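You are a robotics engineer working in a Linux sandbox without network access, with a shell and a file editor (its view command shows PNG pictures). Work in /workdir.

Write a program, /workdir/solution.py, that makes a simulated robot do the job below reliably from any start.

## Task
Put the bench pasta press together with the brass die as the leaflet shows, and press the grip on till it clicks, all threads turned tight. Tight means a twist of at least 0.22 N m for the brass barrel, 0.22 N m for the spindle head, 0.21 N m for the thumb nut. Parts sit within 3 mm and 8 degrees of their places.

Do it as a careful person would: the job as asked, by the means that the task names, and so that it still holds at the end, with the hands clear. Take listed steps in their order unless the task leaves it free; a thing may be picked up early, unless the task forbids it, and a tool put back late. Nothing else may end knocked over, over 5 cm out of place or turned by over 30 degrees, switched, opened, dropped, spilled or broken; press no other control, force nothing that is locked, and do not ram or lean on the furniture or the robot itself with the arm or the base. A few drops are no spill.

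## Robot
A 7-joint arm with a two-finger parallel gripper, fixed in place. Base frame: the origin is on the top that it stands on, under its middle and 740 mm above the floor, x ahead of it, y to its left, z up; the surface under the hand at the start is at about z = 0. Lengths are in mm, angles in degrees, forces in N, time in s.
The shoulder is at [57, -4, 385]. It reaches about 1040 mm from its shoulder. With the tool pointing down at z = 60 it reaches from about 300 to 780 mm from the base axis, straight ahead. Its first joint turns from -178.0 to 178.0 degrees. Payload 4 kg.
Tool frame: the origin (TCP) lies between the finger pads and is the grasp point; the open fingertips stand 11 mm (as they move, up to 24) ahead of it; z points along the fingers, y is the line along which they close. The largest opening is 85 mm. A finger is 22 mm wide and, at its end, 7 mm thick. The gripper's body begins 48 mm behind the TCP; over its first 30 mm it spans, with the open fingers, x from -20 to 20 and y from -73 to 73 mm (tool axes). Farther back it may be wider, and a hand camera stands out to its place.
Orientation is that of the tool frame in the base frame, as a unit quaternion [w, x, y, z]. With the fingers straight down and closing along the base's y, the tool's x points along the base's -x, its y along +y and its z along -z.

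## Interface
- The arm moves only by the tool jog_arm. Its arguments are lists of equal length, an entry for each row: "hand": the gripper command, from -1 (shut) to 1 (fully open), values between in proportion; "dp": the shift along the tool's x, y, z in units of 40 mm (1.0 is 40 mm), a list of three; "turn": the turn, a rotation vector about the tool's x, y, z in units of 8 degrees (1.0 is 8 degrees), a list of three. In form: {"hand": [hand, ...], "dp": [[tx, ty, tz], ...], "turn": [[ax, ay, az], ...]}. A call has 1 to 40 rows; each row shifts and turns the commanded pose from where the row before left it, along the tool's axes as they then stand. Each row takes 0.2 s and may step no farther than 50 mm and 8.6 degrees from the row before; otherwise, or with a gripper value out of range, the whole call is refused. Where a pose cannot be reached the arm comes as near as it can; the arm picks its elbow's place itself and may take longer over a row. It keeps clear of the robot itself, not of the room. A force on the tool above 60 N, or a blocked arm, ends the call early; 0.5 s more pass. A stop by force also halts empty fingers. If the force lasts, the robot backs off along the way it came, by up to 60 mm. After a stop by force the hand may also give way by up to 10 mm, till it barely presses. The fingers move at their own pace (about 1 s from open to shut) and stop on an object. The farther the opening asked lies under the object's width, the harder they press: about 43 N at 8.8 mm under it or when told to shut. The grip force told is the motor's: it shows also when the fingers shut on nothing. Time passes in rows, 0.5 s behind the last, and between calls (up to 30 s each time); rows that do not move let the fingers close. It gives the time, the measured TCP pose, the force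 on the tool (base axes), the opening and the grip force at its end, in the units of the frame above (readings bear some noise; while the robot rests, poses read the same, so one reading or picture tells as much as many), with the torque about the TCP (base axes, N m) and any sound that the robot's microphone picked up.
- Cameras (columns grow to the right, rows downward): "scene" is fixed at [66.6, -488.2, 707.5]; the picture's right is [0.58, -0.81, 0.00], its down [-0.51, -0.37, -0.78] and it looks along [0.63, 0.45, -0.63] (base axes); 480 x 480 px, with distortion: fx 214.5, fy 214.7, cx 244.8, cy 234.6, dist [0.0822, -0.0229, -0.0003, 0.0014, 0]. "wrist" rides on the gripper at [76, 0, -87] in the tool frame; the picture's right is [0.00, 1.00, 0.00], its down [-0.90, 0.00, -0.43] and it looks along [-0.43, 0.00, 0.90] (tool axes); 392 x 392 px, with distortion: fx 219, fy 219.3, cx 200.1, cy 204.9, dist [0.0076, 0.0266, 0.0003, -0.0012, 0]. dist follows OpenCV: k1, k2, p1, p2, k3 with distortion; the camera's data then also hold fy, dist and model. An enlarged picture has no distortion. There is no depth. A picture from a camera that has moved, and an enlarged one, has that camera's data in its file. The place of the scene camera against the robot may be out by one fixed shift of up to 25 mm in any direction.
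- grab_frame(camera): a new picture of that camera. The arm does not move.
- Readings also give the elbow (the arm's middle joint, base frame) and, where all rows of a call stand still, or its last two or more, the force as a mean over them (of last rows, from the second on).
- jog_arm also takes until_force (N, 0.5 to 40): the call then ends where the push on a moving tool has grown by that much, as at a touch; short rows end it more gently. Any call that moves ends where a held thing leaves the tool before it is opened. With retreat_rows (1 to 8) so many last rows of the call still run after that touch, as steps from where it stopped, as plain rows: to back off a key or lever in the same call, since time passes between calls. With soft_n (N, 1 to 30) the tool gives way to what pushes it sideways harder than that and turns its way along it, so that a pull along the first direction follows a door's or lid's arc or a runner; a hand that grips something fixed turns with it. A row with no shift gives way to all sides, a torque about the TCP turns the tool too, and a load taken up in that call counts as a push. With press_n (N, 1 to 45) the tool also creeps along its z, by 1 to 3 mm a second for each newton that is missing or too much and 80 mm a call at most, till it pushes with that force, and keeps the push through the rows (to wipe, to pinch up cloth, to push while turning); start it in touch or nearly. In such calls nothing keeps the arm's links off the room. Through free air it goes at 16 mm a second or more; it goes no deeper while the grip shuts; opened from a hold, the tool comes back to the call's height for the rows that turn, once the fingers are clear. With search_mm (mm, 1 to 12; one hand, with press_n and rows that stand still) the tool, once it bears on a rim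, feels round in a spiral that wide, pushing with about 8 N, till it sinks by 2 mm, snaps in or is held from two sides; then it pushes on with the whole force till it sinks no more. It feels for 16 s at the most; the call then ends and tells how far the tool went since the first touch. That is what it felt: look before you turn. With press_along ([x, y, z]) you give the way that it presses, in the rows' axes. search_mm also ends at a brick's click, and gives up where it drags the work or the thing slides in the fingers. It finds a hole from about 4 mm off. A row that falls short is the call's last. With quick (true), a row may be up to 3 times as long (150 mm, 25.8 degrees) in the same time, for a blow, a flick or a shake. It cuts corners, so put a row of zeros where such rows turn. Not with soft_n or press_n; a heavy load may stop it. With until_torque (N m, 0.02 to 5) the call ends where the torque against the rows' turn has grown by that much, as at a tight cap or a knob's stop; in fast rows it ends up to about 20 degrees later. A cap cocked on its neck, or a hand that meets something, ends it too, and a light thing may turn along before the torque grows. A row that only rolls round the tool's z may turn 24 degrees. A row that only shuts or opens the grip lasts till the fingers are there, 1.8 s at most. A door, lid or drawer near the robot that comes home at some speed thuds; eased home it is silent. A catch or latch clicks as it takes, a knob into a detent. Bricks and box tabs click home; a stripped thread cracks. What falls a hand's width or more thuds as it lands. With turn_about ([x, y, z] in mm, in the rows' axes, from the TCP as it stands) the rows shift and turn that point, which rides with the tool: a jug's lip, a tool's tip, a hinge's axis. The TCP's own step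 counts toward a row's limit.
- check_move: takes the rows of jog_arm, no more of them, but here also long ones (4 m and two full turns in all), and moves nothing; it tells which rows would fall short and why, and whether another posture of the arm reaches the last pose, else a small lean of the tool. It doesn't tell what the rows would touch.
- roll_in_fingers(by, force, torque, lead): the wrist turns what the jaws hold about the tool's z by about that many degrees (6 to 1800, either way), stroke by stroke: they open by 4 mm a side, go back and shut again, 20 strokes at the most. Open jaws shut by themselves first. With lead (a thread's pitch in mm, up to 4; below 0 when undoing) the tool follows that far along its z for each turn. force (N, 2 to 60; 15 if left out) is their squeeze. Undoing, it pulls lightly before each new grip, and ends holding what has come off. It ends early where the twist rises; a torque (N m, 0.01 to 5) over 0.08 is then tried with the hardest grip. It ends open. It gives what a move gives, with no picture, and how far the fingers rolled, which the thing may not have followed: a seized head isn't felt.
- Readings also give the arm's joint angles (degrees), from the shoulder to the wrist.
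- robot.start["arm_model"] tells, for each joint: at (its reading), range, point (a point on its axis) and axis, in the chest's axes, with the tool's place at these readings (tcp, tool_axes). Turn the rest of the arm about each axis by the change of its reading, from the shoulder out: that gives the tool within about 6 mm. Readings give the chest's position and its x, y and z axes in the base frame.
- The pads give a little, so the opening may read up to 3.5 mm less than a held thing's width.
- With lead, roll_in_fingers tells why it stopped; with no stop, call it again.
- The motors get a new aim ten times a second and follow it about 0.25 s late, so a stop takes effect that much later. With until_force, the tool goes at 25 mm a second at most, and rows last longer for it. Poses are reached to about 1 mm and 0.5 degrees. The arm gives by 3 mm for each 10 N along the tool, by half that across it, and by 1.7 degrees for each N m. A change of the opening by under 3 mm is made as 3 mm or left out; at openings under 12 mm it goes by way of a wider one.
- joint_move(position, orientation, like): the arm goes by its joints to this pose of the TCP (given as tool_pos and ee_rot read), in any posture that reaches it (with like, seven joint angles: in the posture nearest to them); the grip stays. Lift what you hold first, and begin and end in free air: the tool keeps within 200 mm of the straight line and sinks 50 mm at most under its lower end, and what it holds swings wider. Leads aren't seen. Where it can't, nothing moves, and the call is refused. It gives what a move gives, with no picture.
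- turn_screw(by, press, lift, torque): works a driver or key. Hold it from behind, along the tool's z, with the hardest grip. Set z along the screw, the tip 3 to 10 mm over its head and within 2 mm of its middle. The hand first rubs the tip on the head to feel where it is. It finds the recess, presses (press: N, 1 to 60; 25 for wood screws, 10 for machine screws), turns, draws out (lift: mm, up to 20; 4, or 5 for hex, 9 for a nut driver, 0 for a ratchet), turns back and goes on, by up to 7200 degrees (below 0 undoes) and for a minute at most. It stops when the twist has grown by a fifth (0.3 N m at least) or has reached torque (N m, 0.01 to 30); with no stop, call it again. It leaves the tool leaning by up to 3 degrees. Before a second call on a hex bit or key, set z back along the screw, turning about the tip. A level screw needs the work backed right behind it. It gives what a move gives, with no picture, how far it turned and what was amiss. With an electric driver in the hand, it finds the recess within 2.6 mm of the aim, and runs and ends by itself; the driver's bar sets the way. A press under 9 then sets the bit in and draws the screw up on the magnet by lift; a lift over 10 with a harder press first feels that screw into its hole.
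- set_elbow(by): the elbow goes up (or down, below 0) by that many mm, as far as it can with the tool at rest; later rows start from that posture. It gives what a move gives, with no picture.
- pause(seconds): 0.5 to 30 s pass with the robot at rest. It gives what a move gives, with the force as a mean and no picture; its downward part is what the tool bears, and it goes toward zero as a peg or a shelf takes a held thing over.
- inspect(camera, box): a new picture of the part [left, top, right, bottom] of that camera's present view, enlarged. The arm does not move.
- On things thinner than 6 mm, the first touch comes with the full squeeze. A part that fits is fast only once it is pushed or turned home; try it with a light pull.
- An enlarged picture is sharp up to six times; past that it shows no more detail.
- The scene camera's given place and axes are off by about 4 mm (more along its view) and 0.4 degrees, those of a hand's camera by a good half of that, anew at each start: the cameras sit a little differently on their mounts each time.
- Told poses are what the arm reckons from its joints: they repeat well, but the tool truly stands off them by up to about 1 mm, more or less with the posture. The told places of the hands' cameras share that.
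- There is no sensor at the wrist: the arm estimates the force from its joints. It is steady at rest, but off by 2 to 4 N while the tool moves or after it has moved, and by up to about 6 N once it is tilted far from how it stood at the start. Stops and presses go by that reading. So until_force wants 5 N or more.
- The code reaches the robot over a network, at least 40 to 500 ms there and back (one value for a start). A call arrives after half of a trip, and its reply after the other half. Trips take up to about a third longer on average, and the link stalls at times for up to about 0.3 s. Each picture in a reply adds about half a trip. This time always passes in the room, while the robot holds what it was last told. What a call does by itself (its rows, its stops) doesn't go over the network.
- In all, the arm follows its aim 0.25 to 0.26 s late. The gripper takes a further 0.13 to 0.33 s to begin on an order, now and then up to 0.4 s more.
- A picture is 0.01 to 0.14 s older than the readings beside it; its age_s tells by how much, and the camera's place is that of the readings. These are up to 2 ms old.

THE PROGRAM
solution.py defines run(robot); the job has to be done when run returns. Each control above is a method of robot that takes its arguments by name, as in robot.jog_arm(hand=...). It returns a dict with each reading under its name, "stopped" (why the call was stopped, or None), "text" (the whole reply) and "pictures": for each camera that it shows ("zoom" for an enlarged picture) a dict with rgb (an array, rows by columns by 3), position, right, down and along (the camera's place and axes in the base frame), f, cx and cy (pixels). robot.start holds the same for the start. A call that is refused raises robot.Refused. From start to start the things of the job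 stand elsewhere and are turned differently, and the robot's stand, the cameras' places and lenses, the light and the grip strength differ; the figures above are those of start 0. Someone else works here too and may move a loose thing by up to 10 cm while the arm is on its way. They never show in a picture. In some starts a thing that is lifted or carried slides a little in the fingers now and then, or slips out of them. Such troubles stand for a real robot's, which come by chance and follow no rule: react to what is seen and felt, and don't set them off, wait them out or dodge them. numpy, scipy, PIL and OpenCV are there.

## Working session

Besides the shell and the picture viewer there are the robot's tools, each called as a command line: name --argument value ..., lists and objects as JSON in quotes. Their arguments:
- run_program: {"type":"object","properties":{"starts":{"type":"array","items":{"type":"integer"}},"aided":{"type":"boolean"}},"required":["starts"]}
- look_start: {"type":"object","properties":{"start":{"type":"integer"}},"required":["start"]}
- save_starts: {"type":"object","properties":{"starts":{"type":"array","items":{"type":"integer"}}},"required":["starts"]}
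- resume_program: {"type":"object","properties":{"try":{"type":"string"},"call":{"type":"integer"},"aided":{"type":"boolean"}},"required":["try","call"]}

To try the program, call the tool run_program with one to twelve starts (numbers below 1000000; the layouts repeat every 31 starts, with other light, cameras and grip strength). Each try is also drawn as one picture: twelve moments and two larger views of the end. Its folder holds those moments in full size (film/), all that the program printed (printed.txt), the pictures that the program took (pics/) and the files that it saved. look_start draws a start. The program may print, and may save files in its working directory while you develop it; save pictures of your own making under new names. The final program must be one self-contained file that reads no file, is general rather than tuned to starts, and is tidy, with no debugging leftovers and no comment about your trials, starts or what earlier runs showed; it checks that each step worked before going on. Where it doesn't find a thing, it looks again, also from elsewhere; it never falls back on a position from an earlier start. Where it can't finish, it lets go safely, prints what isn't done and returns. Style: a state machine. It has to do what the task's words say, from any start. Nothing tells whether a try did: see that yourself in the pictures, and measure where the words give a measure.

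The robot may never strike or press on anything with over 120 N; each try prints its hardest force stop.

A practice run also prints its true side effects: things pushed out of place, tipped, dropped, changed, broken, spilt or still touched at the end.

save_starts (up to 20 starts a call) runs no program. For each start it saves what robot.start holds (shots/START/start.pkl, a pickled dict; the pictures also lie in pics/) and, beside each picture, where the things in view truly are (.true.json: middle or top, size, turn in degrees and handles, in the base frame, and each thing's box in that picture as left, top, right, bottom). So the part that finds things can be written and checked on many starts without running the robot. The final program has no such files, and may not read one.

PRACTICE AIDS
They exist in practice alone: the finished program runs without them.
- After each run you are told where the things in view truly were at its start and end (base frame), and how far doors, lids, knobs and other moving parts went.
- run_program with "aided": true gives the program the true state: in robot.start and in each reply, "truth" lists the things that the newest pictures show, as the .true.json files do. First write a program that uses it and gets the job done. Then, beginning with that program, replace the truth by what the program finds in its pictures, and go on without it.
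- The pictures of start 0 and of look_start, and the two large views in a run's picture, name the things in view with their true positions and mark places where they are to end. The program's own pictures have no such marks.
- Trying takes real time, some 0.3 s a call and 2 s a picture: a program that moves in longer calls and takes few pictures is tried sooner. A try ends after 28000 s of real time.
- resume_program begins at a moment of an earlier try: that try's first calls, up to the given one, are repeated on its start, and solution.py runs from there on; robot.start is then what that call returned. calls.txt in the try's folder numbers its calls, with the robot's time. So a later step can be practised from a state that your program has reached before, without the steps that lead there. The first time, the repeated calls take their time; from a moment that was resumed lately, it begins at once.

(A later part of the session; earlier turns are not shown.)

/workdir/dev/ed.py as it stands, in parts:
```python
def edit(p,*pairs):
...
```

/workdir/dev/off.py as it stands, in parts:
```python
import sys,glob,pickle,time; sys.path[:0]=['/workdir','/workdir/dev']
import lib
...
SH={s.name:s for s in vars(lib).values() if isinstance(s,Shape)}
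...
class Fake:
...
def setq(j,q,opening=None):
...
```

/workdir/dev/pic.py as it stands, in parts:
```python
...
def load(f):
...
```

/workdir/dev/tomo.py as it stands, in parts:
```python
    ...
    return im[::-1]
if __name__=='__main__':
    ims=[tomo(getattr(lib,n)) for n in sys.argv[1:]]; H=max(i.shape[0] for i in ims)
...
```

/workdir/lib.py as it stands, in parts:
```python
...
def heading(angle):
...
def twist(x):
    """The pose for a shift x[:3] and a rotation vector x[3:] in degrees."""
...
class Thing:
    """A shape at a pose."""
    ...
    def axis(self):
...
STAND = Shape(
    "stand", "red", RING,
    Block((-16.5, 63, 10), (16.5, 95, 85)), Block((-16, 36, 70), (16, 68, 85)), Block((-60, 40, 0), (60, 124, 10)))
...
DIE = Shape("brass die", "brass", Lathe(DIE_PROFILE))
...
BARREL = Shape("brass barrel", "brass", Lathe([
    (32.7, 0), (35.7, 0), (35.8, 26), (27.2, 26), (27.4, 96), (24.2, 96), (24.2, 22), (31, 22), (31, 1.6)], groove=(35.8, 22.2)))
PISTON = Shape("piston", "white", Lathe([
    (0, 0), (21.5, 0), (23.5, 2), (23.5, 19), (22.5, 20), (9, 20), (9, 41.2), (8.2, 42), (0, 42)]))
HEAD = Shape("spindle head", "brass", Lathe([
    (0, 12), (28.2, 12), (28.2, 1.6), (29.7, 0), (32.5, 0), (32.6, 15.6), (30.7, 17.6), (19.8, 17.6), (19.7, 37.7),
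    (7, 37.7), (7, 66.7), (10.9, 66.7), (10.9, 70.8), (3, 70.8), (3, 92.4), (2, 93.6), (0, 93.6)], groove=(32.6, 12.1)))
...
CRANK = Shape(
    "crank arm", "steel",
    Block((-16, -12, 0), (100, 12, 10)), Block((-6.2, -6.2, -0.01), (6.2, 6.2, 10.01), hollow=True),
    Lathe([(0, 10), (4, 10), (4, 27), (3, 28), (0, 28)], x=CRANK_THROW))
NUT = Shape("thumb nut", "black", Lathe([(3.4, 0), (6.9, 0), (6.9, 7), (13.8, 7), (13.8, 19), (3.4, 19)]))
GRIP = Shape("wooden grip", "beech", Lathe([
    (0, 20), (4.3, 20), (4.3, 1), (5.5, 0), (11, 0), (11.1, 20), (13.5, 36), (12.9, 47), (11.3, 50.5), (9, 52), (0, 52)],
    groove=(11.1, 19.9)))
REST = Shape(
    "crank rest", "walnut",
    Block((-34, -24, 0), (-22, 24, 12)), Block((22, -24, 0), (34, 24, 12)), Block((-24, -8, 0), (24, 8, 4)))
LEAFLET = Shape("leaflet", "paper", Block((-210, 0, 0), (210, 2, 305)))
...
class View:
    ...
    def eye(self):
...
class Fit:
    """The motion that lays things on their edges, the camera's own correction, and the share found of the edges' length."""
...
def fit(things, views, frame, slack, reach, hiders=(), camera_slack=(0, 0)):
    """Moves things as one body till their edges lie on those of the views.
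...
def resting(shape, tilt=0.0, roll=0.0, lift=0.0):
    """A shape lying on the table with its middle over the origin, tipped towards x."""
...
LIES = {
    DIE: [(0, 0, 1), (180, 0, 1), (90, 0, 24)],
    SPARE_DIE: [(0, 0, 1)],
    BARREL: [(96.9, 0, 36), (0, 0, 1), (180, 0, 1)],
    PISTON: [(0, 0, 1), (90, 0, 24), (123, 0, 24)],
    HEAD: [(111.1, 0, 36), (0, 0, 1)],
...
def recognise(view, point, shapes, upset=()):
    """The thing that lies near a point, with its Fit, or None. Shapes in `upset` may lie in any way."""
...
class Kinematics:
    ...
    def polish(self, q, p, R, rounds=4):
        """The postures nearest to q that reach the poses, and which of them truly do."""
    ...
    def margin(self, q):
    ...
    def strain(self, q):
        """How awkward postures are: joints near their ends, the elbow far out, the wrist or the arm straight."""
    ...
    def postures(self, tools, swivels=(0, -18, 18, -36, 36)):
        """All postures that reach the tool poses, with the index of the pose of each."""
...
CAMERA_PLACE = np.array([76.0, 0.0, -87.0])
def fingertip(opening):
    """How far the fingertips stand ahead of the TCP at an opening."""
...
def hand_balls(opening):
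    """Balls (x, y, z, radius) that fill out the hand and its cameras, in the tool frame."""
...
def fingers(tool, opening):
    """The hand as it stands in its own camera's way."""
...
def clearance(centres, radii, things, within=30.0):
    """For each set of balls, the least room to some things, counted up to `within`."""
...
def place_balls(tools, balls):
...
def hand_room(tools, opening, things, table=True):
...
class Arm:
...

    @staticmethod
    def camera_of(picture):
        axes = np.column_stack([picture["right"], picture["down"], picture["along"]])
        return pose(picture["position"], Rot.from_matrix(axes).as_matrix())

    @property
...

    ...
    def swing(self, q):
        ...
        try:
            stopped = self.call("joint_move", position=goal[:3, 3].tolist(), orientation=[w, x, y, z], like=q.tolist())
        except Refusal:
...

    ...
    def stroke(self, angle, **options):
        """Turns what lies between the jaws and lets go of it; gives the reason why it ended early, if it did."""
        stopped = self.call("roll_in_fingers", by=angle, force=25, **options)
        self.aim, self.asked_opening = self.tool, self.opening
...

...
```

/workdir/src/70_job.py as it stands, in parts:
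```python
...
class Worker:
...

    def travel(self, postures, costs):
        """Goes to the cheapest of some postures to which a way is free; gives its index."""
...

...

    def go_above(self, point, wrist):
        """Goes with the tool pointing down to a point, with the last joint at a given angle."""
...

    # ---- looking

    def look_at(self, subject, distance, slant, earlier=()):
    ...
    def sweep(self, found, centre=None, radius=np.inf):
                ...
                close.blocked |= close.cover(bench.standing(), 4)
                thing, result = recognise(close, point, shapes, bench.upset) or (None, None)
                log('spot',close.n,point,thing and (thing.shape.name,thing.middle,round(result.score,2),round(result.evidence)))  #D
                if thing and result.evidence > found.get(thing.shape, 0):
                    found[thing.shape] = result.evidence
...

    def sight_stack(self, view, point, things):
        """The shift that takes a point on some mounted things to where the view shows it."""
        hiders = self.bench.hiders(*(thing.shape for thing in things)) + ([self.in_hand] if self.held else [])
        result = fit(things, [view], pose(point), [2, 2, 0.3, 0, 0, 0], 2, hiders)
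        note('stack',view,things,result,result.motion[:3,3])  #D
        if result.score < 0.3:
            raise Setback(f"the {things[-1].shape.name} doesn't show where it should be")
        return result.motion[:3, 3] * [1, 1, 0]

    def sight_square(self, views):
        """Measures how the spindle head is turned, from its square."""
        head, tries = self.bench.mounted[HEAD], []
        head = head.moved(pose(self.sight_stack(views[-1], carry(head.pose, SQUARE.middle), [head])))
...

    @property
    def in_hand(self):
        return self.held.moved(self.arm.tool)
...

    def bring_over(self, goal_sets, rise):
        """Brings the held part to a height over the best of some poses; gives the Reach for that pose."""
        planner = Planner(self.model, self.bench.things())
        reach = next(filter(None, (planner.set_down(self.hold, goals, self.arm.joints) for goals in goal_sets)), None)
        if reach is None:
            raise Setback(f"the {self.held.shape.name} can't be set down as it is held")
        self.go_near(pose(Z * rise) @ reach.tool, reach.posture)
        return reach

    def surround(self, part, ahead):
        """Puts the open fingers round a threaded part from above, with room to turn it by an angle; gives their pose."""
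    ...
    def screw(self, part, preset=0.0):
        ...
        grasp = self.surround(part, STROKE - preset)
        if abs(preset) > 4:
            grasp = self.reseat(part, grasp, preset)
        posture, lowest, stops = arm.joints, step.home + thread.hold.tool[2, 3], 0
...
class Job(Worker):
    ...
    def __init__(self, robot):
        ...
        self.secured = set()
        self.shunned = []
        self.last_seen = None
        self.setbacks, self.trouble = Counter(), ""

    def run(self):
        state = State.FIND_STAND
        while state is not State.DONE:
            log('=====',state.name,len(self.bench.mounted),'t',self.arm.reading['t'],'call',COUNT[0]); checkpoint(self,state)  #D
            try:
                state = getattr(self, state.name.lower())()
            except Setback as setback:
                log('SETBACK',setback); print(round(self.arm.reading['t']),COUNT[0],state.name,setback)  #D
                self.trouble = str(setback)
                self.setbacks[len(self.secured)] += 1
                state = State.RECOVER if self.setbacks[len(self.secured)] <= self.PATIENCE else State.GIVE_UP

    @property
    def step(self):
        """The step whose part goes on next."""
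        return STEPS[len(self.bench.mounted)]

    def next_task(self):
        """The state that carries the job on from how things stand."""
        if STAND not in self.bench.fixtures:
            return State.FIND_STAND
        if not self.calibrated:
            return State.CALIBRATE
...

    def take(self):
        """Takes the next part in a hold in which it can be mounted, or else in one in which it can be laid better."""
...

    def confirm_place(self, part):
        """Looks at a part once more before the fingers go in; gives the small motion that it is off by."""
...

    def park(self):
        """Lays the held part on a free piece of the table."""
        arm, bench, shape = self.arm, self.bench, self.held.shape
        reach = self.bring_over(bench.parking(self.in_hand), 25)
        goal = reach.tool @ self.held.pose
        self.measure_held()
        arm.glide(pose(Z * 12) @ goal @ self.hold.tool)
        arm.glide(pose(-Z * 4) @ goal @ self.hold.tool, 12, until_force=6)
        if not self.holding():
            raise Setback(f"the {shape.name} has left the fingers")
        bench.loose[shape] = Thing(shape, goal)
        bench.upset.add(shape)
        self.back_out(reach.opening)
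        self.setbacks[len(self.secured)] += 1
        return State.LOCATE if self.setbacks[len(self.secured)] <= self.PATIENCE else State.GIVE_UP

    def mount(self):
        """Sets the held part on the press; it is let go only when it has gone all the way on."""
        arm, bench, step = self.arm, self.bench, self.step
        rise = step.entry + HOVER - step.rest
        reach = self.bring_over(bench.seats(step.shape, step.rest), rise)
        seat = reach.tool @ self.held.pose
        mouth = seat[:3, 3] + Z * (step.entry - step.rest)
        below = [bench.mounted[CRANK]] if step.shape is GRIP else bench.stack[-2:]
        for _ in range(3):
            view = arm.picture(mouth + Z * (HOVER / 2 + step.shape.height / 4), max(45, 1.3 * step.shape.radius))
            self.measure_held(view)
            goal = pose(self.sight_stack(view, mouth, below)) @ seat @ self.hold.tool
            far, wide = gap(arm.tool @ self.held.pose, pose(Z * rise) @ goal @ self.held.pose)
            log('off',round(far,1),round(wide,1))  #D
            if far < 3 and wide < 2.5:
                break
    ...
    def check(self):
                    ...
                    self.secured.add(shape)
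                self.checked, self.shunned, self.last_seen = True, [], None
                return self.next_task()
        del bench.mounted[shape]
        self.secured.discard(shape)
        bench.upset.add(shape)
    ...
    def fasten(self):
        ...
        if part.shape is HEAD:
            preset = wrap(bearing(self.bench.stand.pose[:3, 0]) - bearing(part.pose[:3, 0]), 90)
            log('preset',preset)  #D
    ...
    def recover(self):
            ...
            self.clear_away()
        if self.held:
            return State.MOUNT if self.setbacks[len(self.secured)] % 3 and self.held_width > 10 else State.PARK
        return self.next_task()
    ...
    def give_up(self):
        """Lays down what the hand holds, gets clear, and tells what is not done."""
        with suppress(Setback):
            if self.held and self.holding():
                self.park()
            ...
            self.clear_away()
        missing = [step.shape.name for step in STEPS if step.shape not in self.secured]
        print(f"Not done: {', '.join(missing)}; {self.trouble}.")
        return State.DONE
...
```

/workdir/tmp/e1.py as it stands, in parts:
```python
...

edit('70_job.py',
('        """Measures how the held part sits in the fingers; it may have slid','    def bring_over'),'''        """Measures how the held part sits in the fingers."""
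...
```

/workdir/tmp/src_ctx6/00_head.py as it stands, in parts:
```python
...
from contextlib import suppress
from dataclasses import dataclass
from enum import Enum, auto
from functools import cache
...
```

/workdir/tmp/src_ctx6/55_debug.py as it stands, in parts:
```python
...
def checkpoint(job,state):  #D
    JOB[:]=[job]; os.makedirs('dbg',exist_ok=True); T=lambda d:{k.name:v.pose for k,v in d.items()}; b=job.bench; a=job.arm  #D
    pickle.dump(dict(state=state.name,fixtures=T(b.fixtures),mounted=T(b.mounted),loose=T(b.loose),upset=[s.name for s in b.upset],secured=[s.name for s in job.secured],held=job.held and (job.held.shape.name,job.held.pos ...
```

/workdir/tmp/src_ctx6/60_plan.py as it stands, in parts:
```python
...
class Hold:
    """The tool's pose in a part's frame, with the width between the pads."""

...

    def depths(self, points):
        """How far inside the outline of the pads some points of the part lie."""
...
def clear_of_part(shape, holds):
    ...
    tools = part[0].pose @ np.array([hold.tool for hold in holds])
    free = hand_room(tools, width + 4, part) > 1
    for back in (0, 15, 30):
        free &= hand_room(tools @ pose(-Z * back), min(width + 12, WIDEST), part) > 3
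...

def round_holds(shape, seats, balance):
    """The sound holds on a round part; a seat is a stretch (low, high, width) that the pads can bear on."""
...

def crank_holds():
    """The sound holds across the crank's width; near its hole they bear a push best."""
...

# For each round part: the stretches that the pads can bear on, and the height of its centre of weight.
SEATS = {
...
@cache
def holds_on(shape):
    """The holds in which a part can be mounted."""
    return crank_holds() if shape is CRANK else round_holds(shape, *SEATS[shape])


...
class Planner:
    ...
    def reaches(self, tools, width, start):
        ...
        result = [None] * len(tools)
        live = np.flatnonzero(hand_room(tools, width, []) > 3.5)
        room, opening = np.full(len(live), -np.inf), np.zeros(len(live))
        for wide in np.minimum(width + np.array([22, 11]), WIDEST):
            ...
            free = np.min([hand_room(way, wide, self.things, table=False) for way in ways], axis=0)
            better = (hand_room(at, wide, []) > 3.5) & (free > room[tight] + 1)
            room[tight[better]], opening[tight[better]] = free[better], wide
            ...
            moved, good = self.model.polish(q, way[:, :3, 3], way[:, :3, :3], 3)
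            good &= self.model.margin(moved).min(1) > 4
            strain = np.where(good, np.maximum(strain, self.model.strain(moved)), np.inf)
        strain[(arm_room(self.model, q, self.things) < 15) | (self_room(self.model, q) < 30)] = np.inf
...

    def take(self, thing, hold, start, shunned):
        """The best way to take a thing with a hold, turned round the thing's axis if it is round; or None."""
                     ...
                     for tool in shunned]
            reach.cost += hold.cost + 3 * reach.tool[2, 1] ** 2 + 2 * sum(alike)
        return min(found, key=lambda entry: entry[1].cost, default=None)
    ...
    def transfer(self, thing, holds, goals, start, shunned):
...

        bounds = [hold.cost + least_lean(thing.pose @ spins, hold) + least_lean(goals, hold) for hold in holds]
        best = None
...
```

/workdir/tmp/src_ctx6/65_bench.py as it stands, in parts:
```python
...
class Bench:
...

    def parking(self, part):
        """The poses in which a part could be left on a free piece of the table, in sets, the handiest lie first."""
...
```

```bash
cd /workdir; cat > tmp/e2.py <<'EOF'
import sys; sys.path.insert(0,'/workdir/dev')
from ed import edit
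edit('00_head.py','from dataclasses import dataclass\n','from dataclasses import dataclass, replace\n')
edit('60_plan.py',
('''    """The tool's pose in a part's frame, with the width between the pads."""''','    def depths'),
'''    """The tool's pose in a part's frame and the width between the pads; `sway` adds to the cost if the part lies."""

    tool: np.ndarray
    width: float
    cost: float = 0.0
    sway: float = 0.0

    def spun(self, angle):
        return replace(self, tool=pose(axes=turn(Z, angle)) @ self.tool)

    def doubted(self, failed):
        """This hold, dearer for each of some failed holds that leaned alike."""
        return replace(self, cost=self.cost + 1.5 * sum(self.tool[2, :3] @ other.tool[2, :3] > 0.95 for other in failed))

''',
'''    free = hand_room(tools, width + 4, part) > 1
''','''    knuckles = hand_balls(width)[hand_balls(width)[:, 3] >= 7]
    free = (hand_room(tools, width + 4, part) > 1) & (clearance(place_balls(tools, knuckles), knuckles[:, 3], part) > 4)
''',
('def round_holds(','def crank_holds'),'''def round_holds(shape, seats, balance, weight):
    """The sound holds on a round part; a seat is a stretch (low, high, width) that the pads can bear on."""
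    holds = []
    for low, high, width in seats:
        line = np.arange(low + 0.5, high)[:, None] * Z
        for pitch in range(-180, 180, 10):
            for bite in (2, 5, 8, 12, 17):
                found = []
                for height in np.linspace(low + 2, high - 2, max(4, int(high - low) // 4)):
                    hold = hold_at(Z * height, width, bite, pitch)
                    depths = hold.depths(line)
                    contact = line[depths > 0.5, 2]
                    if len(contact) >= 7 and depths.max() >= 4:
                        hides_seat = angle_between(carry(hold.tool, CAMERA_PLACE), Z) < 18
                        hold.cost = 12 / len(contact) + 3 / depths.max() + 0.3 * hides_seat
                        hold.sway = (weight * (contact.mean() - balance) / len(contact) / 8) ** 2
                        found.append(hold)
                found = clear_of_part(shape, found)
                if found:
                    holds += dict.fromkeys([min(found, key=lambda hold: hold.cost + hold.sway), found[len(found) // 2], found[-1]])
    return holds


''',
('# For each round part: the stretches','\n\n@cache\ndef holds_on'),'''# For each round part: the stretches that the pads can bear on, the height of its centre of weight, and its weight in N.
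SEATS = {
    DIE: ([(6, 17.5, 53)], 10, 2.5), BARREL: ([(28, 96, 54.8)], 38, 4), PISTON: ([(20, 42, 18), (2, 19, 47)], 14, 0.6),
    HEAD: ([(17.5, 37.6, 39), (0, 16, 64.8)], 24, 3), NUT: ([(7, 19, 27.6)], 12, 0.2), GRIP: ([(30, 50, 26.5)], 28, 0.2)}
''',
'''        live = np.flatnonzero(hand_room(tools, width, []) > 3.5)
''','''        above_table = lambda at, wide: np.minimum(hand_room(at, wide, []), hand_room(at @ pose(-Z * STAND_OFF), wide, [])) > 3.5
        live = np.flatnonzero(above_table(tools, width))
''',
'better = (hand_room(at, wide, []) > 3.5) & (free','better = above_table(at, wide) & (free',
'''            good &= self.model.margin(moved).min(1) > 4
''','''            good &= (self.model.margin(moved).min(1) > 4) & (arm_room(self.model, moved, self.things) > 10)
''',
'reach.cost += hold.cost + 3 *','reach.cost += self.hold_cost(thing, hold) + 3 *',
'bounds = [hold.cost + least_lean','bounds = [self.hold_cost(thing, hold) + least_lean',
'''    def take(self, thing''','''    @staticmethod
    def hold_cost(thing, hold):
        return hold.cost + hold.sway * (1 - max(thing.axis[2], 0) ** 2)

    def take(self, thing''')

s=open('/workdir/src/65_bench.py').read()
i=s.index('    def parking(self')
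s=s[:i]+'''    def free_spot(self, part):
        """A free piece of the table in easy reach where a part could be left."""
        grid = carry(self.stand.pose, np.array([(x, y, 0.0) for x in range(-400, 401, 30) for y in range(-280, 141, 30)]))
        room = clearance(grid[:, None] + Z * [[10], [90]], 0.0, self.things(part.shape), 150.0)
        awkward = np.abs(np.linalg.norm(grid, axis=1) - 520) / 3 + np.linalg.norm(grid - part.middle, axis=1) / 15
        return grid[np.argmax(room - awkward)]

    def parking(self, part):
        """The poses in which a part could be left on the table, in sets, the handiest lie first."""
        spot, sets = self.free_spot(part), []
        for tilt, roll, _ in sorted(LIES[part.shape], key=lambda lie: abs(lie[0]) + abs(lie[1])):
            spins = range(0, 360, 15) if tilt % 180 and part.shape is not CRANK else [0]
            lies = [resting(part.shape, tilt, roll) @ pose(axes=turn(Z, spin)) for spin in spins]
            sets.append(np.array([pose(spot, turn(Z, yaw)) @ lie for yaw in range(0, 360, 15) for lie in lies]))
        return sets


'''
open('/workdir/src/65_bench.py','w').write(s)

edit('70_job.py',
('    def sight_stack(','    def sight_square'),'''    def sight_stack(self, view, point, things):
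        """The shift that takes a point on some mounted things to where the view shows it; none if the held part hides them."""
        hiders = self.bench.hiders(*(thing.shape for thing in things)) + ([self.in_hand] if self.held else [])
        result = fit(things, [view], pose(point), [2, 2, 0.3, 0, 0, 0], 2, hiders)
        note('stack',view,things,result,result.motion[:3,3])  #D
        if self.held and (result.length < 150 or result.score < 0.35):
            return np.zeros(3)
        if result.score < 0.3:
            raise Setback(f"the {things[-1].shape.name} doesn't show where it should be")
        return result.motion[:3, 3] * [1, 1, 0]

''',
('    def bring_over(','    def surround'),'''    def bring_over(self, goal_sets, rise):
        """Brings the held part to a height over the best of some poses; gives the Reach for that pose, or None."""
        planner = Planner(self.model, self.bench.things())
        for goals in goal_sets:
            reach = planner.set_down(self.hold, goals, self.arm.joints)
            if reach and self.go_near(pose(Z * rise) @ reach.tool, reach.posture):
                return reach
        return None

''',
('    def travel(','    def go_above'),'''    def try_travel(self, postures, costs):
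        """Goes to the cheapest of some postures to which a way is free; gives its index, or None."""
        router = self.router()
        for k in np.argsort(costs)[:8]:
            for _ in range(3):
                stops = np.isfinite(costs[k]) and router.route(self.arm.joints, postures[k])
                if not stops:
                    break
                if self.arm.follow(stops):
                    return k
        return None

    def travel(self, postures, costs):
        index = self.try_travel(postures, costs)
        if index is None:
            self.clear_away()
            raise Setback("there is no free way for the arm")
        return index

    def go_near(self, tool, posture):
        """Goes to a tool pose in a posture like the given one, or else in any; tells whether it found a way."""
        alike, good = self.model.polish(posture[None], tool[None, :3, 3], tool[None, :3, :3], 6)
        q = np.vstack([alike[good], self.model.postures(tool)[0]])
        costs = np.where(arm_room(self.model, q, self.bench.things()) > 5, np.abs(q - posture).max(1), np.inf)
        return self.try_travel(q, costs) is not None

''',
'        self.shunned = []\n        self.last_seen','        self.failed_grasps, self.failed_holds = [], []\n        self.last_seen',
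('    def run(self):','    @property\n    def step'),'''    def run(self):
        state = State.FIND_STAND
        while state is not State.DONE:
            log('=====',state.name,len(self.bench.mounted),'t',self.arm.reading['t'],'call',COUNT[0]); checkpoint(self,state)  #D
            try:
                state = getattr(self, state.name.lower())()
            except Setback as setback:
                log('SETBACK',setback); print(round(self.arm.reading['t']),COUNT[0],state.name,setback)  #D
                state = self.detour(State.RECOVER, str(setback))

    @property
    def detours(self):
        """How often the present step has not gone the straight way."""
        return self.setbacks[len(self.secured)]

    def detour(self, state, trouble):
        """Takes down a trouble; gives the state that deals with it, unless the present step has had too many."""
        self.trouble = trouble
        self.setbacks[len(self.secured)] += 1
        return state if self.detours <= self.PATIENCE else State.GIVE_UP

''',
('    def take(self):','    def confirm_place'),'''    def plan_transfer(self, part):
        """How to take a part, and the state to follow: it is laid better first if it can't be mounted well as it lies."""
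        bench, shape = self.bench, part.shape
        planner, seats = Planner(self.model, bench.things(shape)), bench.seats(shape, self.step.rest)
        holds = [hold.doubted(self.failed_holds) for hold in holds_on(shape)]
        options = [(State.MOUNT, holds, seats[0], 6.5 + self.detours)]
        options += [(State.MOUNT, holds, goals, 6.5 + self.detours) for goals in seats[1:] if self.detours > 3]
        options += [(State.PARK, carrying_holds_on(shape), goals, np.inf) for goals in bench.parking(part)]
        options += [(State.MOUNT, holds, goals, np.inf) for goals in seats]
        for then, holds, goals, dearest in options:
            transfer = planner.transfer(part, holds, goals, self.arm.joints, self.failed_grasps)
            if transfer and transfer.cost < dearest:
                return transfer, then
        raise Setback(f"the {shape.name} can't be reached")

    def take(self):
        """Takes the next part and lifts it clear."""
        arm, bench, shape = self.arm, self.bench, self.step.shape
        part = bench.loose[shape]
        if shape is not CRANK and abs(part.axis[2]) < 0.9:
            part = Thing(shape, pose(part.place, axes_from(part.axis, Z)))
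        transfer, then = self.plan_transfer(part)
        hold, reach = transfer.hold, transfer.take
        log('plan',then.name,round(transfer.cost,1),'w',hold.width,'open',reach.opening,'lean',round(angle_between(reach.tool[:3,2],-Z)),'pitch',round(angle_between(hold.tool[:3,2],-Z)),hold.tool[:3,3],round(hold.cost,1),round(hold.sway,1))  #D
        arm.set_opening(reach.opening)
        if not self.go_near(reach.tool @ pose(-Z * STAND_OFF), reach.posture):
            self.failed_grasps.append(reach.tool)
            raise Setback(f"there is no free way to the {shape.name}")
        grasp = self.confirm_place(part) @ reach.tool
        arm.glide(grasp @ pose(-Z * STAND_OFF * 0.7))
        arm.glide(grasp, 25, until_force=10)
        self.held_width = hold.width
        if gap(arm.tool, grasp)[0] < 3.5:
            arm.set_opening(hold.width - 12)
        if not self.holding():
            self.failed_grasps.append(grasp)
            self.back_out(reach.opening)
            raise Setback(f"the fingers did not get hold of the {shape.name}")
        self.held = Thing(shape, inverse(hold.tool))
        del bench.loose[shape]
        arm.glide(pose(Z * 10) @ arm.aim, 50)
        self.clear_away()
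        self.measure_held()
        return then

''',
('    def park(self):','        seat = reach.tool @ self.held.pose'),'''    def park(self):
        """Lays the held part on a free piece of the table; at worst just as it hangs in the fingers."""
        arm, bench, shape = self.arm, self.bench, self.held.shape
        low = max(carry(self.held.pose, shape.corners)[:, 2].max(), fingertip(self.held_width) + 5)
        spot = bench.free_spot(self.in_hand) + Z * low
        hanging = np.array([pose(spot, turn(Z, yaw) @ DOWN) @ self.held.pose for yaw in range(0, 360, 30)])
        reach = self.bring_over([*bench.parking(self.in_hand), hanging], 45)
        if reach is None:
            self.clear_away()
            raise Setback(f"the {shape.name} can't be set down as it is held")
        goal = reach.tool @ self.held.pose
        with suppress(Setback):
            self.measure_held()
        if self.holding() and not arm.glide(pose(Z * 12) @ goal @ self.hold.tool, 25, until_force=10):
            arm.glide(pose(-Z * 3) @ goal @ self.hold.tool, 12, until_force=6)
        if not self.holding():
            raise Setback(f"the {shape.name} has left the fingers")
        bench.loose[shape] = Thing(shape, goal)
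        bench.upset.add(shape)
        self.back_out(reach.opening)
        return self.detour(State.LOCATE, f"the {shape.name} can't be taken so that it goes on")

    def mount(self):
        """Sets the held part on the press; it is let go only when it has gone all the way on."""
        arm, bench, step = self.arm, self.bench, self.step
        rise = step.entry + HOVER - step.rest
        reach = self.bring_over(bench.seats(step.shape, step.rest), rise)
        if reach is None:
            self.failed_holds.append(self.hold)
            return State.PARK
''',
'self.checked, self.shunned, self.last_seen = True, [], None','self.checked, self.last_seen = True, None\n                self.failed_grasps, self.failed_holds = [], []',
'''            self.setbacks[len(self.secured)] += 1
            return State.TAKE
''','''            return self.detour(State.TAKE, f"the {shape.name} does not sit right")
''',
'preset = wrap(bearing(self.bench.stand.pose[:3, 0]) - bearing(part.pose[:3, 0]), 90)','preset = wrap(bearing(self.bench.stand.pose[:3, 0]) - bearing(part.pose[:3, 0]) + 60, 90) - 60',
'        if abs(preset) > 4:\n','        if preset:\n',
('''        if self.held:
            return State.MOUNT if''','        return self.next_task()\n\n    def finish'),'''        if self.held and self.detours % 3 and self.held_width > 10:
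            return State.MOUNT
        if self.held:
            self.failed_holds.append(self.hold)
            return State.PARK
''',
('''        with suppress(Setback):
            if self.held and self.holding():''','        missing = '),'''        trouble = self.trouble
        for lay_down in (self.park, self.park, self.lower):
            with suppress(Setback):
                if self.held and self.holding():
                    lay_down()
        with suppress(Setback):
            self.clear_away()
''',
"; {self.trouble}.","; {trouble}.",
'''    # ---- looking
''','''    def lower(self):
        """Lowers the held part straight down till it touches, and lets go of it."""
        self.arm.glide(pose(-Z * self.arm.aim[2, 3]) @ self.arm.aim, 25, until_force=6)
        self.back_out(self.held_width + 16)

    # ---- looking
''',
"""                thing, result = recognise(close, point, shapes, bench.upset) or (None, None)
""","""                thing, result = recognise(close, point, shapes, bench.upset) or (None, None)
                if centre is not None: note('spot',close,[thing or Thing(NUT,pose(point))],result or Fit(None,None))  #D
""")
edit('55_debug.py',"'checked','shunned','last_seen','setbacks')}","'checked','failed_grasps','last_seen','setbacks')}")
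EOF
python tmp/e2.py; dev/build.sh; cat > tmp/h.py <<'EOF'
import sys; sys.path[:0]=['/workdir/dev']
from off import *
for s in SEATS:
    t=time.time(); H=holds_on(s); print(s.name,len(H),round(time.time()-t,1))
for h in holds_on(BARREL):
    p=round(math.degrees(math.atan2(h.tool[0,2],-h.tool[2,2])))
    if p in (0,-50,50,90): print(p,h.tool[:3,3],round(h.cost,2),round(h.sway,2))
EOF
python tmp/h.py; cat dev/lay.py; python - <<'EOF'
import pickle
W=pickle.load(open('/workdir/data/worlds.pkl','rb')); print(list(W), list(W[list(W)[0]]))
EOF
ls shots shots/12 shots/12/pics
```

```text
brass die 458 0.1
brass barrel 335 0.4
piston 598 0.3
spindle head 488 0.3
thumb nut 454 0.1
wooden grip 348 0.1
90 [-14.8   0.   42. ] 1.2 0.01
90 [-14.8   0.   70. ] 1.2 0.64
90 [-14.8   0.   94. ] 1.6 4.69
90 [-11.8   0.   42. ] 0.97 0.01
90 [-11.8   0.   70. ] 0.98 0.64
90 [-11.8   0.   94. ] 1.38 4.69
90 [-7.8  0.  42. ] 0.89 0.01
90 [-7.8  0.  70. ] 0.89 0.64
90 [-7.8  0.  94. ] 1.29 4.69
90 [-2.8  0.  46. ] 0.89 0.04
90 [-2.8  0.  70. ] 0.89 0.64
90 [-2.8  0.  94. ] 1.29 4.69
50 [-13.7   0.   49.5] 1.25 0.04
50 [-13.7   0.   77.5] 1.25 1.13
50 [-13.7   0.  101.5] 2.04 11.39
50 [-11.4   0.   79.5] 0.97 0.71
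50 [-11.4   0.   91.5] 0.97 1.28
50 [-11.4   0.  103.5] 1.84 8.83
50 [-9.1  0.  81.6] 0.79 0.51
50 [-9.1  0.  93.6] 0.88 1.14
50 [ -9.1   0.  101.6] 1.19 3.32
50 [-6.  0. 83.] 0.71 0.51
50 [-6.  0. 91.] 0.78 0.92
50 [-6.  0. 99.] 1.03 2.44
50 [-2.2  0.  83.8] 0.71 0.62
50 [-2.2  0.  91.8] 0.88 1.44
50 [-2.2  0.  95.8] 1.03 2.44
0 [ 0.   0.  83.8] 0.66 0.47
0 [ 0.   0.  95.8] 0.9 1.63
0 [  0.    0.  107.8] 2.11 15.15
0 [ 0.   0.  84.8] 0.67 0.51
0 [ 0.   0.  96.8] 0.94 1.85
0 [  0.    0.  104.8] 1.49 7.02
0 [ 0.   0.  81.8] 0.64 0.4
0 [ 0.   0.  93.8] 0.84 1.28
0 [  0.    0.  105.8] 1.65 8.83
0 [ 0.   0.  81.8] 0.64 0.4
0 [ 0.   0.  93.8] 0.84 1.28
0 [  0.    0.  101.8] 1.2 3.92
0 [ 0.   0.  84.8] 0.67 0.51
0 [ 0.   0.  92.8] 0.82 1.14
0 [ 0.   0.  96.8] 0.94 1.85
-50 [13.7  0.  49.5] 1.55 0.04
-50 [13.7  0.  77.5] 1.55 1.13
-50 [ 13.7   0.  101.5] 2.34 11.39
-50 [11.4  0.  79.5] 1.27 0.71
-50 [11.4  0.  91.5] 1.27 1.28
-50 [ 11.4   0.  103.5] 2.14 8.83
-50 [ 9.1  0.  81.6] 1.09 0.51
-50 [ 9.1  0.  93.6] 1.18 1.14
-50 [  9.1   0.  101.6] 1.49 3.32
-50 [ 6.  0. 83.] 1.01 0.51
-50 [ 6.  0. 91.] 1.08 0.92
-50 [ 6.  0. 99.] 1.33 2.44
-50 [ 2.2  0.  83.8] 1.01 0.62
-50 [ 2.2  0.  91.8] 1.18 1.44
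-50 [ 2.2  0.  95.8] 1.33 2.44
from dv import *
ST={0:(417,6,-45),1:(389,300,0),2:(390,251,0),3:(441,249,0),4:(489,-63,-45),5:(388,300,0),6:(339,304,0),7:(500,74,-135),8:(391,298,0),9:(390,297,0),10:(388,301,0),11:(250,-340,-90),12:(576,147,-135),13:(392,201,0),14:(67,487,45),16:(388,202,0),17:(421,-138,-45),18:(459,146,180),19:(392,249,0),20:(345,8,-45),21:(486,-66,-45),22:(390,300,0),23:(486,-62,-45),24:(455,-31,-45),25:(417,6,-45),27:(391,301,0),28:(288,302,0),30:(512,192,180)}
def stand(k): x,y,a=ST[k]; return Thing(STAND,pose([x,y,0],turn(Z,a)))
def truth(k):
    th={}
    for c in ('scene','wrist'):
        for t in json.load(open(f'/workdir/shots/{k}/pics/000_{c}.true.json'))['things']: th[t['name']]=t
    return th
def startview(k):
    s=pickle.load(open(f'/workdir/shots/{k}/start.pkl','rb')); v=mkview(f'/workdir/shots/{k}/pics/000_wrist.png')
    w,x,y,z=s['ee_rot']; T=pose(s['tool_pos'],Rot.from_quat([x,y,z,w]).as_matrix())
    v.blocked=v.cover([fingers(T,85)],4)|cv2.dilate((v.rgb.sum(2)==0).astype('u1'),np.ones((5,5)))
    return v
[0, 1, 2, 3, 4, 5, 6, 7, 8, 9, 10, 11, 15, 18, 19, 20, 26] ['stand', 'leaflet', 'spindle head', 'brass die', 'crank arm', 'piston', 'thumb nut', 'brass barrel', 'wooden grip', 'blue die', 'crank rest']
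shots:
0
1
10
11
12
13
14
15
16
17
18
19
2
20
21
22
23
24
25
26
27
28
29
3
30
4
5
6
7
8
9

shots/12:
pics
start.pkl

shots/12/pics:
000_scene.json
000_scene.png
000_scene.true.json
000_wrist.json
000_wrist.png
000_wrist.true.json
```

```bash
cd /workdir; cat > dev/dry.py <<'EOF'
"""kinematic dry run with perfect perception"""
import sys; sys.path[:0]=['/workdir/dev']
from off import *
import types, builtins
OK=lambda: Fit(np.eye(4),np.eye(4),1.,1000.)
lib.note=lambda *a:None; lib.checkpoint=lambda *a:None; lib.print=lambda *a:None
lib.refine=lambda t,v,h:(t,OK()); lib.fit=lambda *a,**k:OK(); lib.recognise=lambda *a:None; lib.recognise_rest=lambda *a:None
def mbp(p,*a): return p,OK()
mbp.tries=0; lib.measure_between_pads=mbp; lib.measure_mounted=lambda p,v,h:(p,OK())
EV=[]
def lg(*a):
    if a[0]=='=====': EV.append(a[1][:3].lower())
    if a[0]=='SETBACK': EV.append('!'+str(a[1]))
    if a[0]=='plan': EV.append(f'[{a[1][0]}{a[2]}/{a[8]}/{a[10]}]')
lib.log=lg
class Dry(Job):
    def __init__(s,k):
        super().__init__(Fake(pickle.load(open(f'/workdir/shots/{k}/start.pkl','rb')))); a=s.arm; s.calibrated=True
        a.picture=lambda *x:types.SimpleNamespace(eye=carry(a.tool,CAMERA_PLACE),n=0)
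        def call(control,**k):
            if control=='joint_move':
                q=np.array(k['like']); r=s.router().rooms(np.linspace(a.joints,q,30)); 
                if r.min()<min(r[0].min(),r[-1].min(),3)-2.5: EV.append(f'!!graze{r.min():.0f}')
                setq(s,q)
            if control=='roll_in_fingers': return 'twist'
            if control=='jog_arm':
                T=a.aim; q=a.joints
                for dp,tn in zip(k['dp'],k['turn']):
                    T=T@twist(np.r_[np.array(dp)*40,np.array(tn)*8]); q2,good=s.model.polish(q[None],T[None,:3,3],T[None,:3,:3],5)
                    if not good[0] or s.model.margin(q2).min()<0: EV.append('!!short'); break
                    q=q2[0]
                keep=a.aim; setq(s,q); a.aim=keep
                if arm_room(s.model,q[None],s.bench.things())[0]<0: EV.append('!!arm')
                w=(k['hand'][0]+1)*42.5
                a.reading['opening']=s.held_width if abs(s.held_width-12-w)<.01 or (s.held_width<12 and w==0) else w
                if k.get('press_n',0)>11: a.heard+='snap'
                if k.get('until_force')==6: return 'touch'
        a.call=call
    def sweep(s,found,*a): found.update({sh:1 for sh in s.bench.loose})
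    def sight_square(s,v): pass
    def go(s,until=None):
        EV.clear(); st=s.next_task()
        while st is not State.DONE:
            if until and until in s.secured: return True
            EV.append(st.name[:3].lower())
            if st is State.GIVE_UP: s.give_up(); return False
            try: st=getattr(s,st.name.lower())()
            except Setback as e: EV.append('!'+str(e)); st=s.detour(State.RECOVER,str(e))
        return True
W=pickle.load(open('/workdir/data/worlds.pkl','rb'))
def world(k,n=0):
    j=Dry(k); b=j.bench; w={SH[x]:Thing(SH[x],p.copy()) for x,p in W[k].items()}
    b.set_stand(w.pop(STAND)); b.fixtures.update({s:w.pop(s) for s in (LEAFLET,REST) if s in w}); b.loose=w
    for st in STEPS[:n]:
        sh=st.shape; del b.loose[sh]; b.mounted[sh]=Thing(sh,b.seats(sh,st.home)[0][0]); b.mounted[sh].pose[:3,:3]=b.stand.pose[:3,:3]; j.secured.add(sh)
    if n:
        q=j.model.postures(pose(b.stand.place+Z*400,axes_from(-Z,b.stand.place)))[0]; setq(j,q[np.argmin(j.model.strain(q))])
    return j
def put(j,sh,lie,rng,near):
    for _ in range(500):
        c=near+heading(rng.uniform(0,360))*rng.uniform(0,130)
        t=Thing(sh,pose(c*[1,1,0],turn(Z,rng.uniform(0,360)))@resting(sh,*lie[:2]))
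        if clearance(carry(t.pose,sh.corners)[None],0.,j.bench.things(sh))[0]>2 and j.bench.on_table(t.middle): break
    j.bench.loose[sh]=t; j.bench.upset.add(sh); return t
short=lambda: ' '.join(e for e in EV if e not in('loc','tak','che','fas','rec','mou','pre','fin'))
if __name__=='__main__':
    mode,half=sys.argv[1],int(sys.argv[2])
    if mode=='all':
        for k in list(W)[half::2]:
            t=time.time(); j=world(k); ok=j.go(); builtins.print(k,ok,short(),round(time.time()-t),flush=True)
    else:
        rng=np.random.default_rng(half)
        for n,st in enumerate(STEPS):
            if mode!='drop' and mode not in st.shape.name: continue
            for lie in LIES[st.shape]:
                for rep in range(int(sys.argv[3])):
                    k=list(W)[rng.integers(len(W))]; t0=time.time(); j=world(k,n)
                    t=put(j,st.shape,lie,rng,j.bench.stand.place if rep%2 else j.bench.loose[st.shape].middle)
                    ok=j.go(st.shape); builtins.print(st.shape.name,lie[:2],k,carry(inverse(j.bench.stand.pose),t.middle)[:2].round(),'OK' if ok else 'FAIL',short()[:230],round(time.time()-t0),flush=True)
EOF
export OMP_NUM_THREADS=1 OPENBLAS_NUM_THREADS=1; (python dev/dry.py all 0 > tmp/a0.txt 2>&1 & python dev/dry.py all 1 > tmp/a1.txt 2>&1; wait); cat tmp/a0.txt tmp/a1.txt
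```

```text
0 True [M2.0/10/10] [M5.2/15/100] [M2.5/10/10] [M4.3/2/110] [M1.7/0/0] [M1.6/0/0] [M2.4/6/80] 21
2 True [M1.8/10/10] [M2.1/27/70] [M2.6/10/10] [M2.1/63/50] [M2.1/15/15] [M1.5/0/0] [M2.4/30/60] 18
4 True [M1.9/0/0] [M2.4/31/70] [M2.5/10/10] [M2.2/61/50] [P3.5/0/0] par [M1.7/0/0] [M1.9/10/10] [M2.1/6/80] 19
6 True [M1.9/0/0] [M3.6/68/30] [M2.5/10/10] [M2.4/63/50] [M1.1/0/0] [M1.6/20/20] [M1.7/26/60] 20
8 True [M2.0/0/0] [M3.7/47/50] [M2.4/10/10] [M4.4/14/110] [M1.8/0/0] [M1.4/10/10] [M1.7/26/60] 20
10 True [M1.8/10/10] [M2.0/27/70] [M3.3/50/50] [M3.5/26/90] [M1.2/0/0] [M1.6/0/0] [M1.6/46/40] 18
15 True [M2.1/10/10] [M1.8/27/70] [M2.5/0/0] [M3.1/35/80] [M1.9/0/0] [M1.6/0/0] [M3.2/4/90] 21
19 True [M1.9/10/10] [M2.0/37/60] [M3.0/40/40] [M3.0/31/80] [M1.2/0/0] [M1.5/10/10] [M1.6/46/40] 20
26 True [M2.1/10/10] [M2.0/37/60] [M2.4/10/10] [M4.4/14/110] [M1.5/0/0] [M1.6/0/0] [M1.8/26/60] 19
1 True [M1.8/10/10] [M3.3/15/100] [M2.5/10/10] [M2.8/31/80] [M1.3/0/0] [M1.5/0/0] [M2.8/4/90] 20
3 True [M2.0/0/0] [M3.7/3/100] [M2.7/10/10] [M3.0/22/90] [M1.2/0/0] [M1.5/0/0] [M1.7/26/60] 18
5 True [M1.8/10/10] [M2.4/17/80] [M3.5/50/50] [M2.6/35/80] [M1.7/0/0] [M2.0/20/20] [M2.1/26/60] 21
7 True [M1.9/20/20] [M2.9/17/90] [M2.3/0/0] [M2.5/51/60] [M2.3/0/0] [M2.0/30/30] [M1.8/26/60] 20
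9 True [M2.0/0/0] [M2.3/57/40] [M3.0/40/40] [M3.3/26/90] [M1.9/9/15] [M3.1/60/60] [M2.5/16/80] 23
11 True [M2.1/10/10] [M1.9/37/60] [M2.4/10/10] [M3.3/22/90] [M1.8/0/0] [M1.9/20/20] [M2.0/16/70] 18
18 True [M1.8/0/0] [M2.3/23/80] [M2.4/0/0] [M2.7/31/80] [P3.3/0/0] par [M1.3/0/0] [M1.9/0/0] [M2.5/4/90] 20
20 True [M2.2/10/10] [M2.4/27/70] [M2.5/10/10] [M2.1/61/50] [M1.7/0/0] [M1.6/0/0] [M1.8/26/60] 18
```

```bash
cd /workdir; export OMP_NUM_THREADS=1 OPENBLAS_NUM_THREADS=1; (timeout 560 python dev/dry.py drop 0 2 > tmp/a0.txt 2>&1 & timeout 560 python dev/dry.py drop 1 2 > tmp/a1.txt 2>&1; wait); sort -s -k1,4 tmp/a0.txt tmp/a1.txt | cut -c1-260
```

```text
brass barrel (0, 0) 11 [-331.   -1.] OK [M1.4/30/30] 2
brass barrel (0, 0) 9 [-99.  32.] OK [M0.8/10/10] 2
brass barrel (0, 0) 7 [-200.   70.] OK [M0.8/10/10] 2
brass barrel (0, 0) 20 [-94.  -4.] OK [M1.1/20/20] 2
brass barrel (180, 0) 18 [-94. -40.] OK [P2.3/60/120] par [M1.9/37/60] 5
brass barrel (180, 0) 0 [-113.  -51.] OK [M4.0/80/100] 2
brass barrel (180, 0) 2 [176.  -3.] OK [P2.0/60/120] par [M1.8/37/60] 5
brass barrel (180, 0) 7 [ 25. -83.] OK [M4.2/80/100] 2
brass barrel (96.9, 0) 18 [-101.  -37.] OK [M2.7/16/90] 3
brass barrel (96.9, 0) 26 [ 93. -78.] OK [M2.4/17/80] 2
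brass barrel (96.9, 0) 5 [-380.  244.] OK [M1.7/27/70] 2
brass barrel (96.9, 0) 20 [  36. -114.] OK [M2.0/27/70] 2
brass die (0, 0) 19 [-282.   72.] OK [M1.8/10/10] 2
brass die (0, 0) 10 [  46. -110.] OK [M2.0/10/10] 2
brass die (0, 0) 8 [-195.  121.] OK [M2.0/0/0] 2
brass die (0, 0) 8 [-98.  -6.] OK [M2.0/0/0] 2
brass die (180, 0) 26 [  39. -133.] FAIL !the brass die can't be reached !the brass die can't be reached !the brass die can't be reached !the brass die can't be reached !the brass die can't be reached !the brass die can't be reached !the brass die can't be rea
brass die (180, 0) 15 [-38. -10.] FAIL !the brass die can't be reached !the brass die can't be reached !the brass die can't be reached !the brass die can't be reached !the brass die can't be reached !the brass die can't be reached !the brass die can't be reach
brass die (180, 0) 9 [-177.  -27.] FAIL !the brass die can't be reached !the brass die can't be reached !the brass die can't be reached !the brass die can't be reached !the brass die can't be reached !the brass die can't be reached !the brass die can't be reac
brass die (180, 0) 18 [35. -6.] FAIL !the brass die can't be reached !the brass die can't be reached !the brass die can't be reached !the brass die can't be reached !the brass die can't be reached !the brass die can't be reached !the brass die can't be reached
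brass die (90, 0) 6 [-277.  211.] OK [M3.1/20/70] 4
brass die (90, 0) 0 [ -3. -50.] FAIL !the brass die can't be reached !the brass die can't be reached !the brass die can't be reached !the brass die can't be reached !the brass die can't be reached !the brass die can't be reached !the brass die can't be reached
brass die (90, 0) 19 [-263.  148.] OK [M3.1/25/70] 3
brass die (90, 0) 10 [19. -4.] FAIL !the brass die can't be reached !the brass die can't be reached !the brass die can't be reached !the brass die can't be reached !the brass die can't be reached !the brass die can't be reached !the brass die can't be reached 
crank arm (-10, 180) 0 [429.  40.] FAIL [P1.6/35/135] par [P1.1/10/180] par [P1.1/10/180] par [P1.1/10/180] par [P1.1/10/180] par [P1.1/10/180] par [P1.1/10/180] par [P1.1/10/180] par [P1.1/10/180] par [P1.1/10/180] par [P1.1/10/180] par [P1.1/10/180] par [P1.
crank arm (0, -90) 0 [462.  88.] FAIL !the crank arm can't be reached !the crank arm can't be reached !the crank arm can't be reached !the crank arm can't be reached !the crank arm can't be reached !the crank arm can't be reached !the crank arm can't be reache
crank arm (0, -90) 19 [ -36. -117.] FAIL !the crank arm can't be reached !the crank arm can't be reached !the crank arm can't be reached !the crank arm can't be reached !the crank arm can't be reached !the crank arm can't be reached !the crank arm can't be rea
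crank arm (0, 0) 2 [235. -28.] OK [M1.5/0/0] 1
crank arm (0, 0) 2 [ 27. -68.] OK [M3.4/0/0] 2
crank arm (0, 0) 18 [-79. 169.] OK [M2.3/0/0] 2
crank arm (0, 0) 4 [2. 0.] FAIL !the crank arm can't be reached !the crank arm can't be reached !the crank arm can't be reached !the crank arm can't be reached !the crank arm can't be reached !the crank arm can't be reached !the crank arm can't be reached !the
crank arm (0, 90) 7 [140. 127.] FAIL !the crank arm can't be reached !the crank arm can't be reached !the crank arm can't be reached !the crank arm can't be reached !the crank arm can't be reached !the crank arm can't be reached !the crank arm can't be reached
crank arm (0, 90) 7 [ -2. -72.] FAIL !the crank arm can't be reached !the crank arm can't be reached !the crank arm can't be reached !the crank arm can't be reached !the crank arm can't be reached !the crank arm can't be reached !the crank arm can't be reached
crank arm (0, 90) 7 [ 41. -34.] FAIL !the crank arm can't be reached !the crank arm can't be reached !the crank arm can't be reached !the crank arm can't be reached !the crank arm can't be reached !the crank arm can't be reached !the crank arm can't be reached
piston (0, 0) 0 [-202.  -74.] OK [M2.6/40/40] 4
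piston (0, 0) 3 [-270.   -6.] OK [M3.0/40/40] 5
piston (0, 0) 7 [ 51. -84.] OK [M2.6/40/40] 4
piston (0, 0) 9 [  16. -102.] OK [M2.5/10/10] 4
piston (123, 0) 15 [ 83. -97.] OK [P1.6/13/110] par [M3.6/40/50] 8
piston (123, 0) 2 [-192.   41.] OK [P1.7/13/110] par [M4.4/10/80] 6
piston (123, 0) 2 [  8. -68.] OK [P3.0/20/140] par [M3.2/40/50] 9
piston (123, 0) 4 [-428.   44.] OK [P1.7/13/120] par [M4.4/10/80] 7
piston (90, 0) 10 [56. 29.] FAIL !the piston can't be reached !the piston can't be reached !the piston can't be reached !the piston can't be reached !the piston can't be reached !the piston can't be reached !the piston can't be reached !the piston can't be rea
piston (90, 0) 15 [-296.   90.] OK [M3.8/30/60] 3
piston (90, 0) 7 [-87. 124.] OK [M4.2/10/80] 2
piston (90, 0) 8 [ -30. -117.] OK [M4.5/18/80] 2
spindle head (0, 0) 11 [ -55. -109.] OK [M1.3/40/40] 2
spindle head (0, 0) 7 [-85. -78.] OK [M1.3/40/40] 2
spindle head (0, 0) 2 [ 113. -154.] OK [M1.2/40/40] 2
spindle head (0, 0) 6 [64.  7.] OK [M1.3/40/40] 2
spindle head (111.1, 0) 6 [ 514. -151.] OK [M4.9/14/110] 4
spindle head (111.1, 0) 2 [ 31. -16.] OK [P1.8/19/130] par [M3.1/44/70] 12
spindle head (111.1, 0) 1 [172.  89.] OK [M3.3/26/90] 4
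spindle head (111.1, 0) 26 [-23. -64.] OK [M6.0/1/110] 3
```

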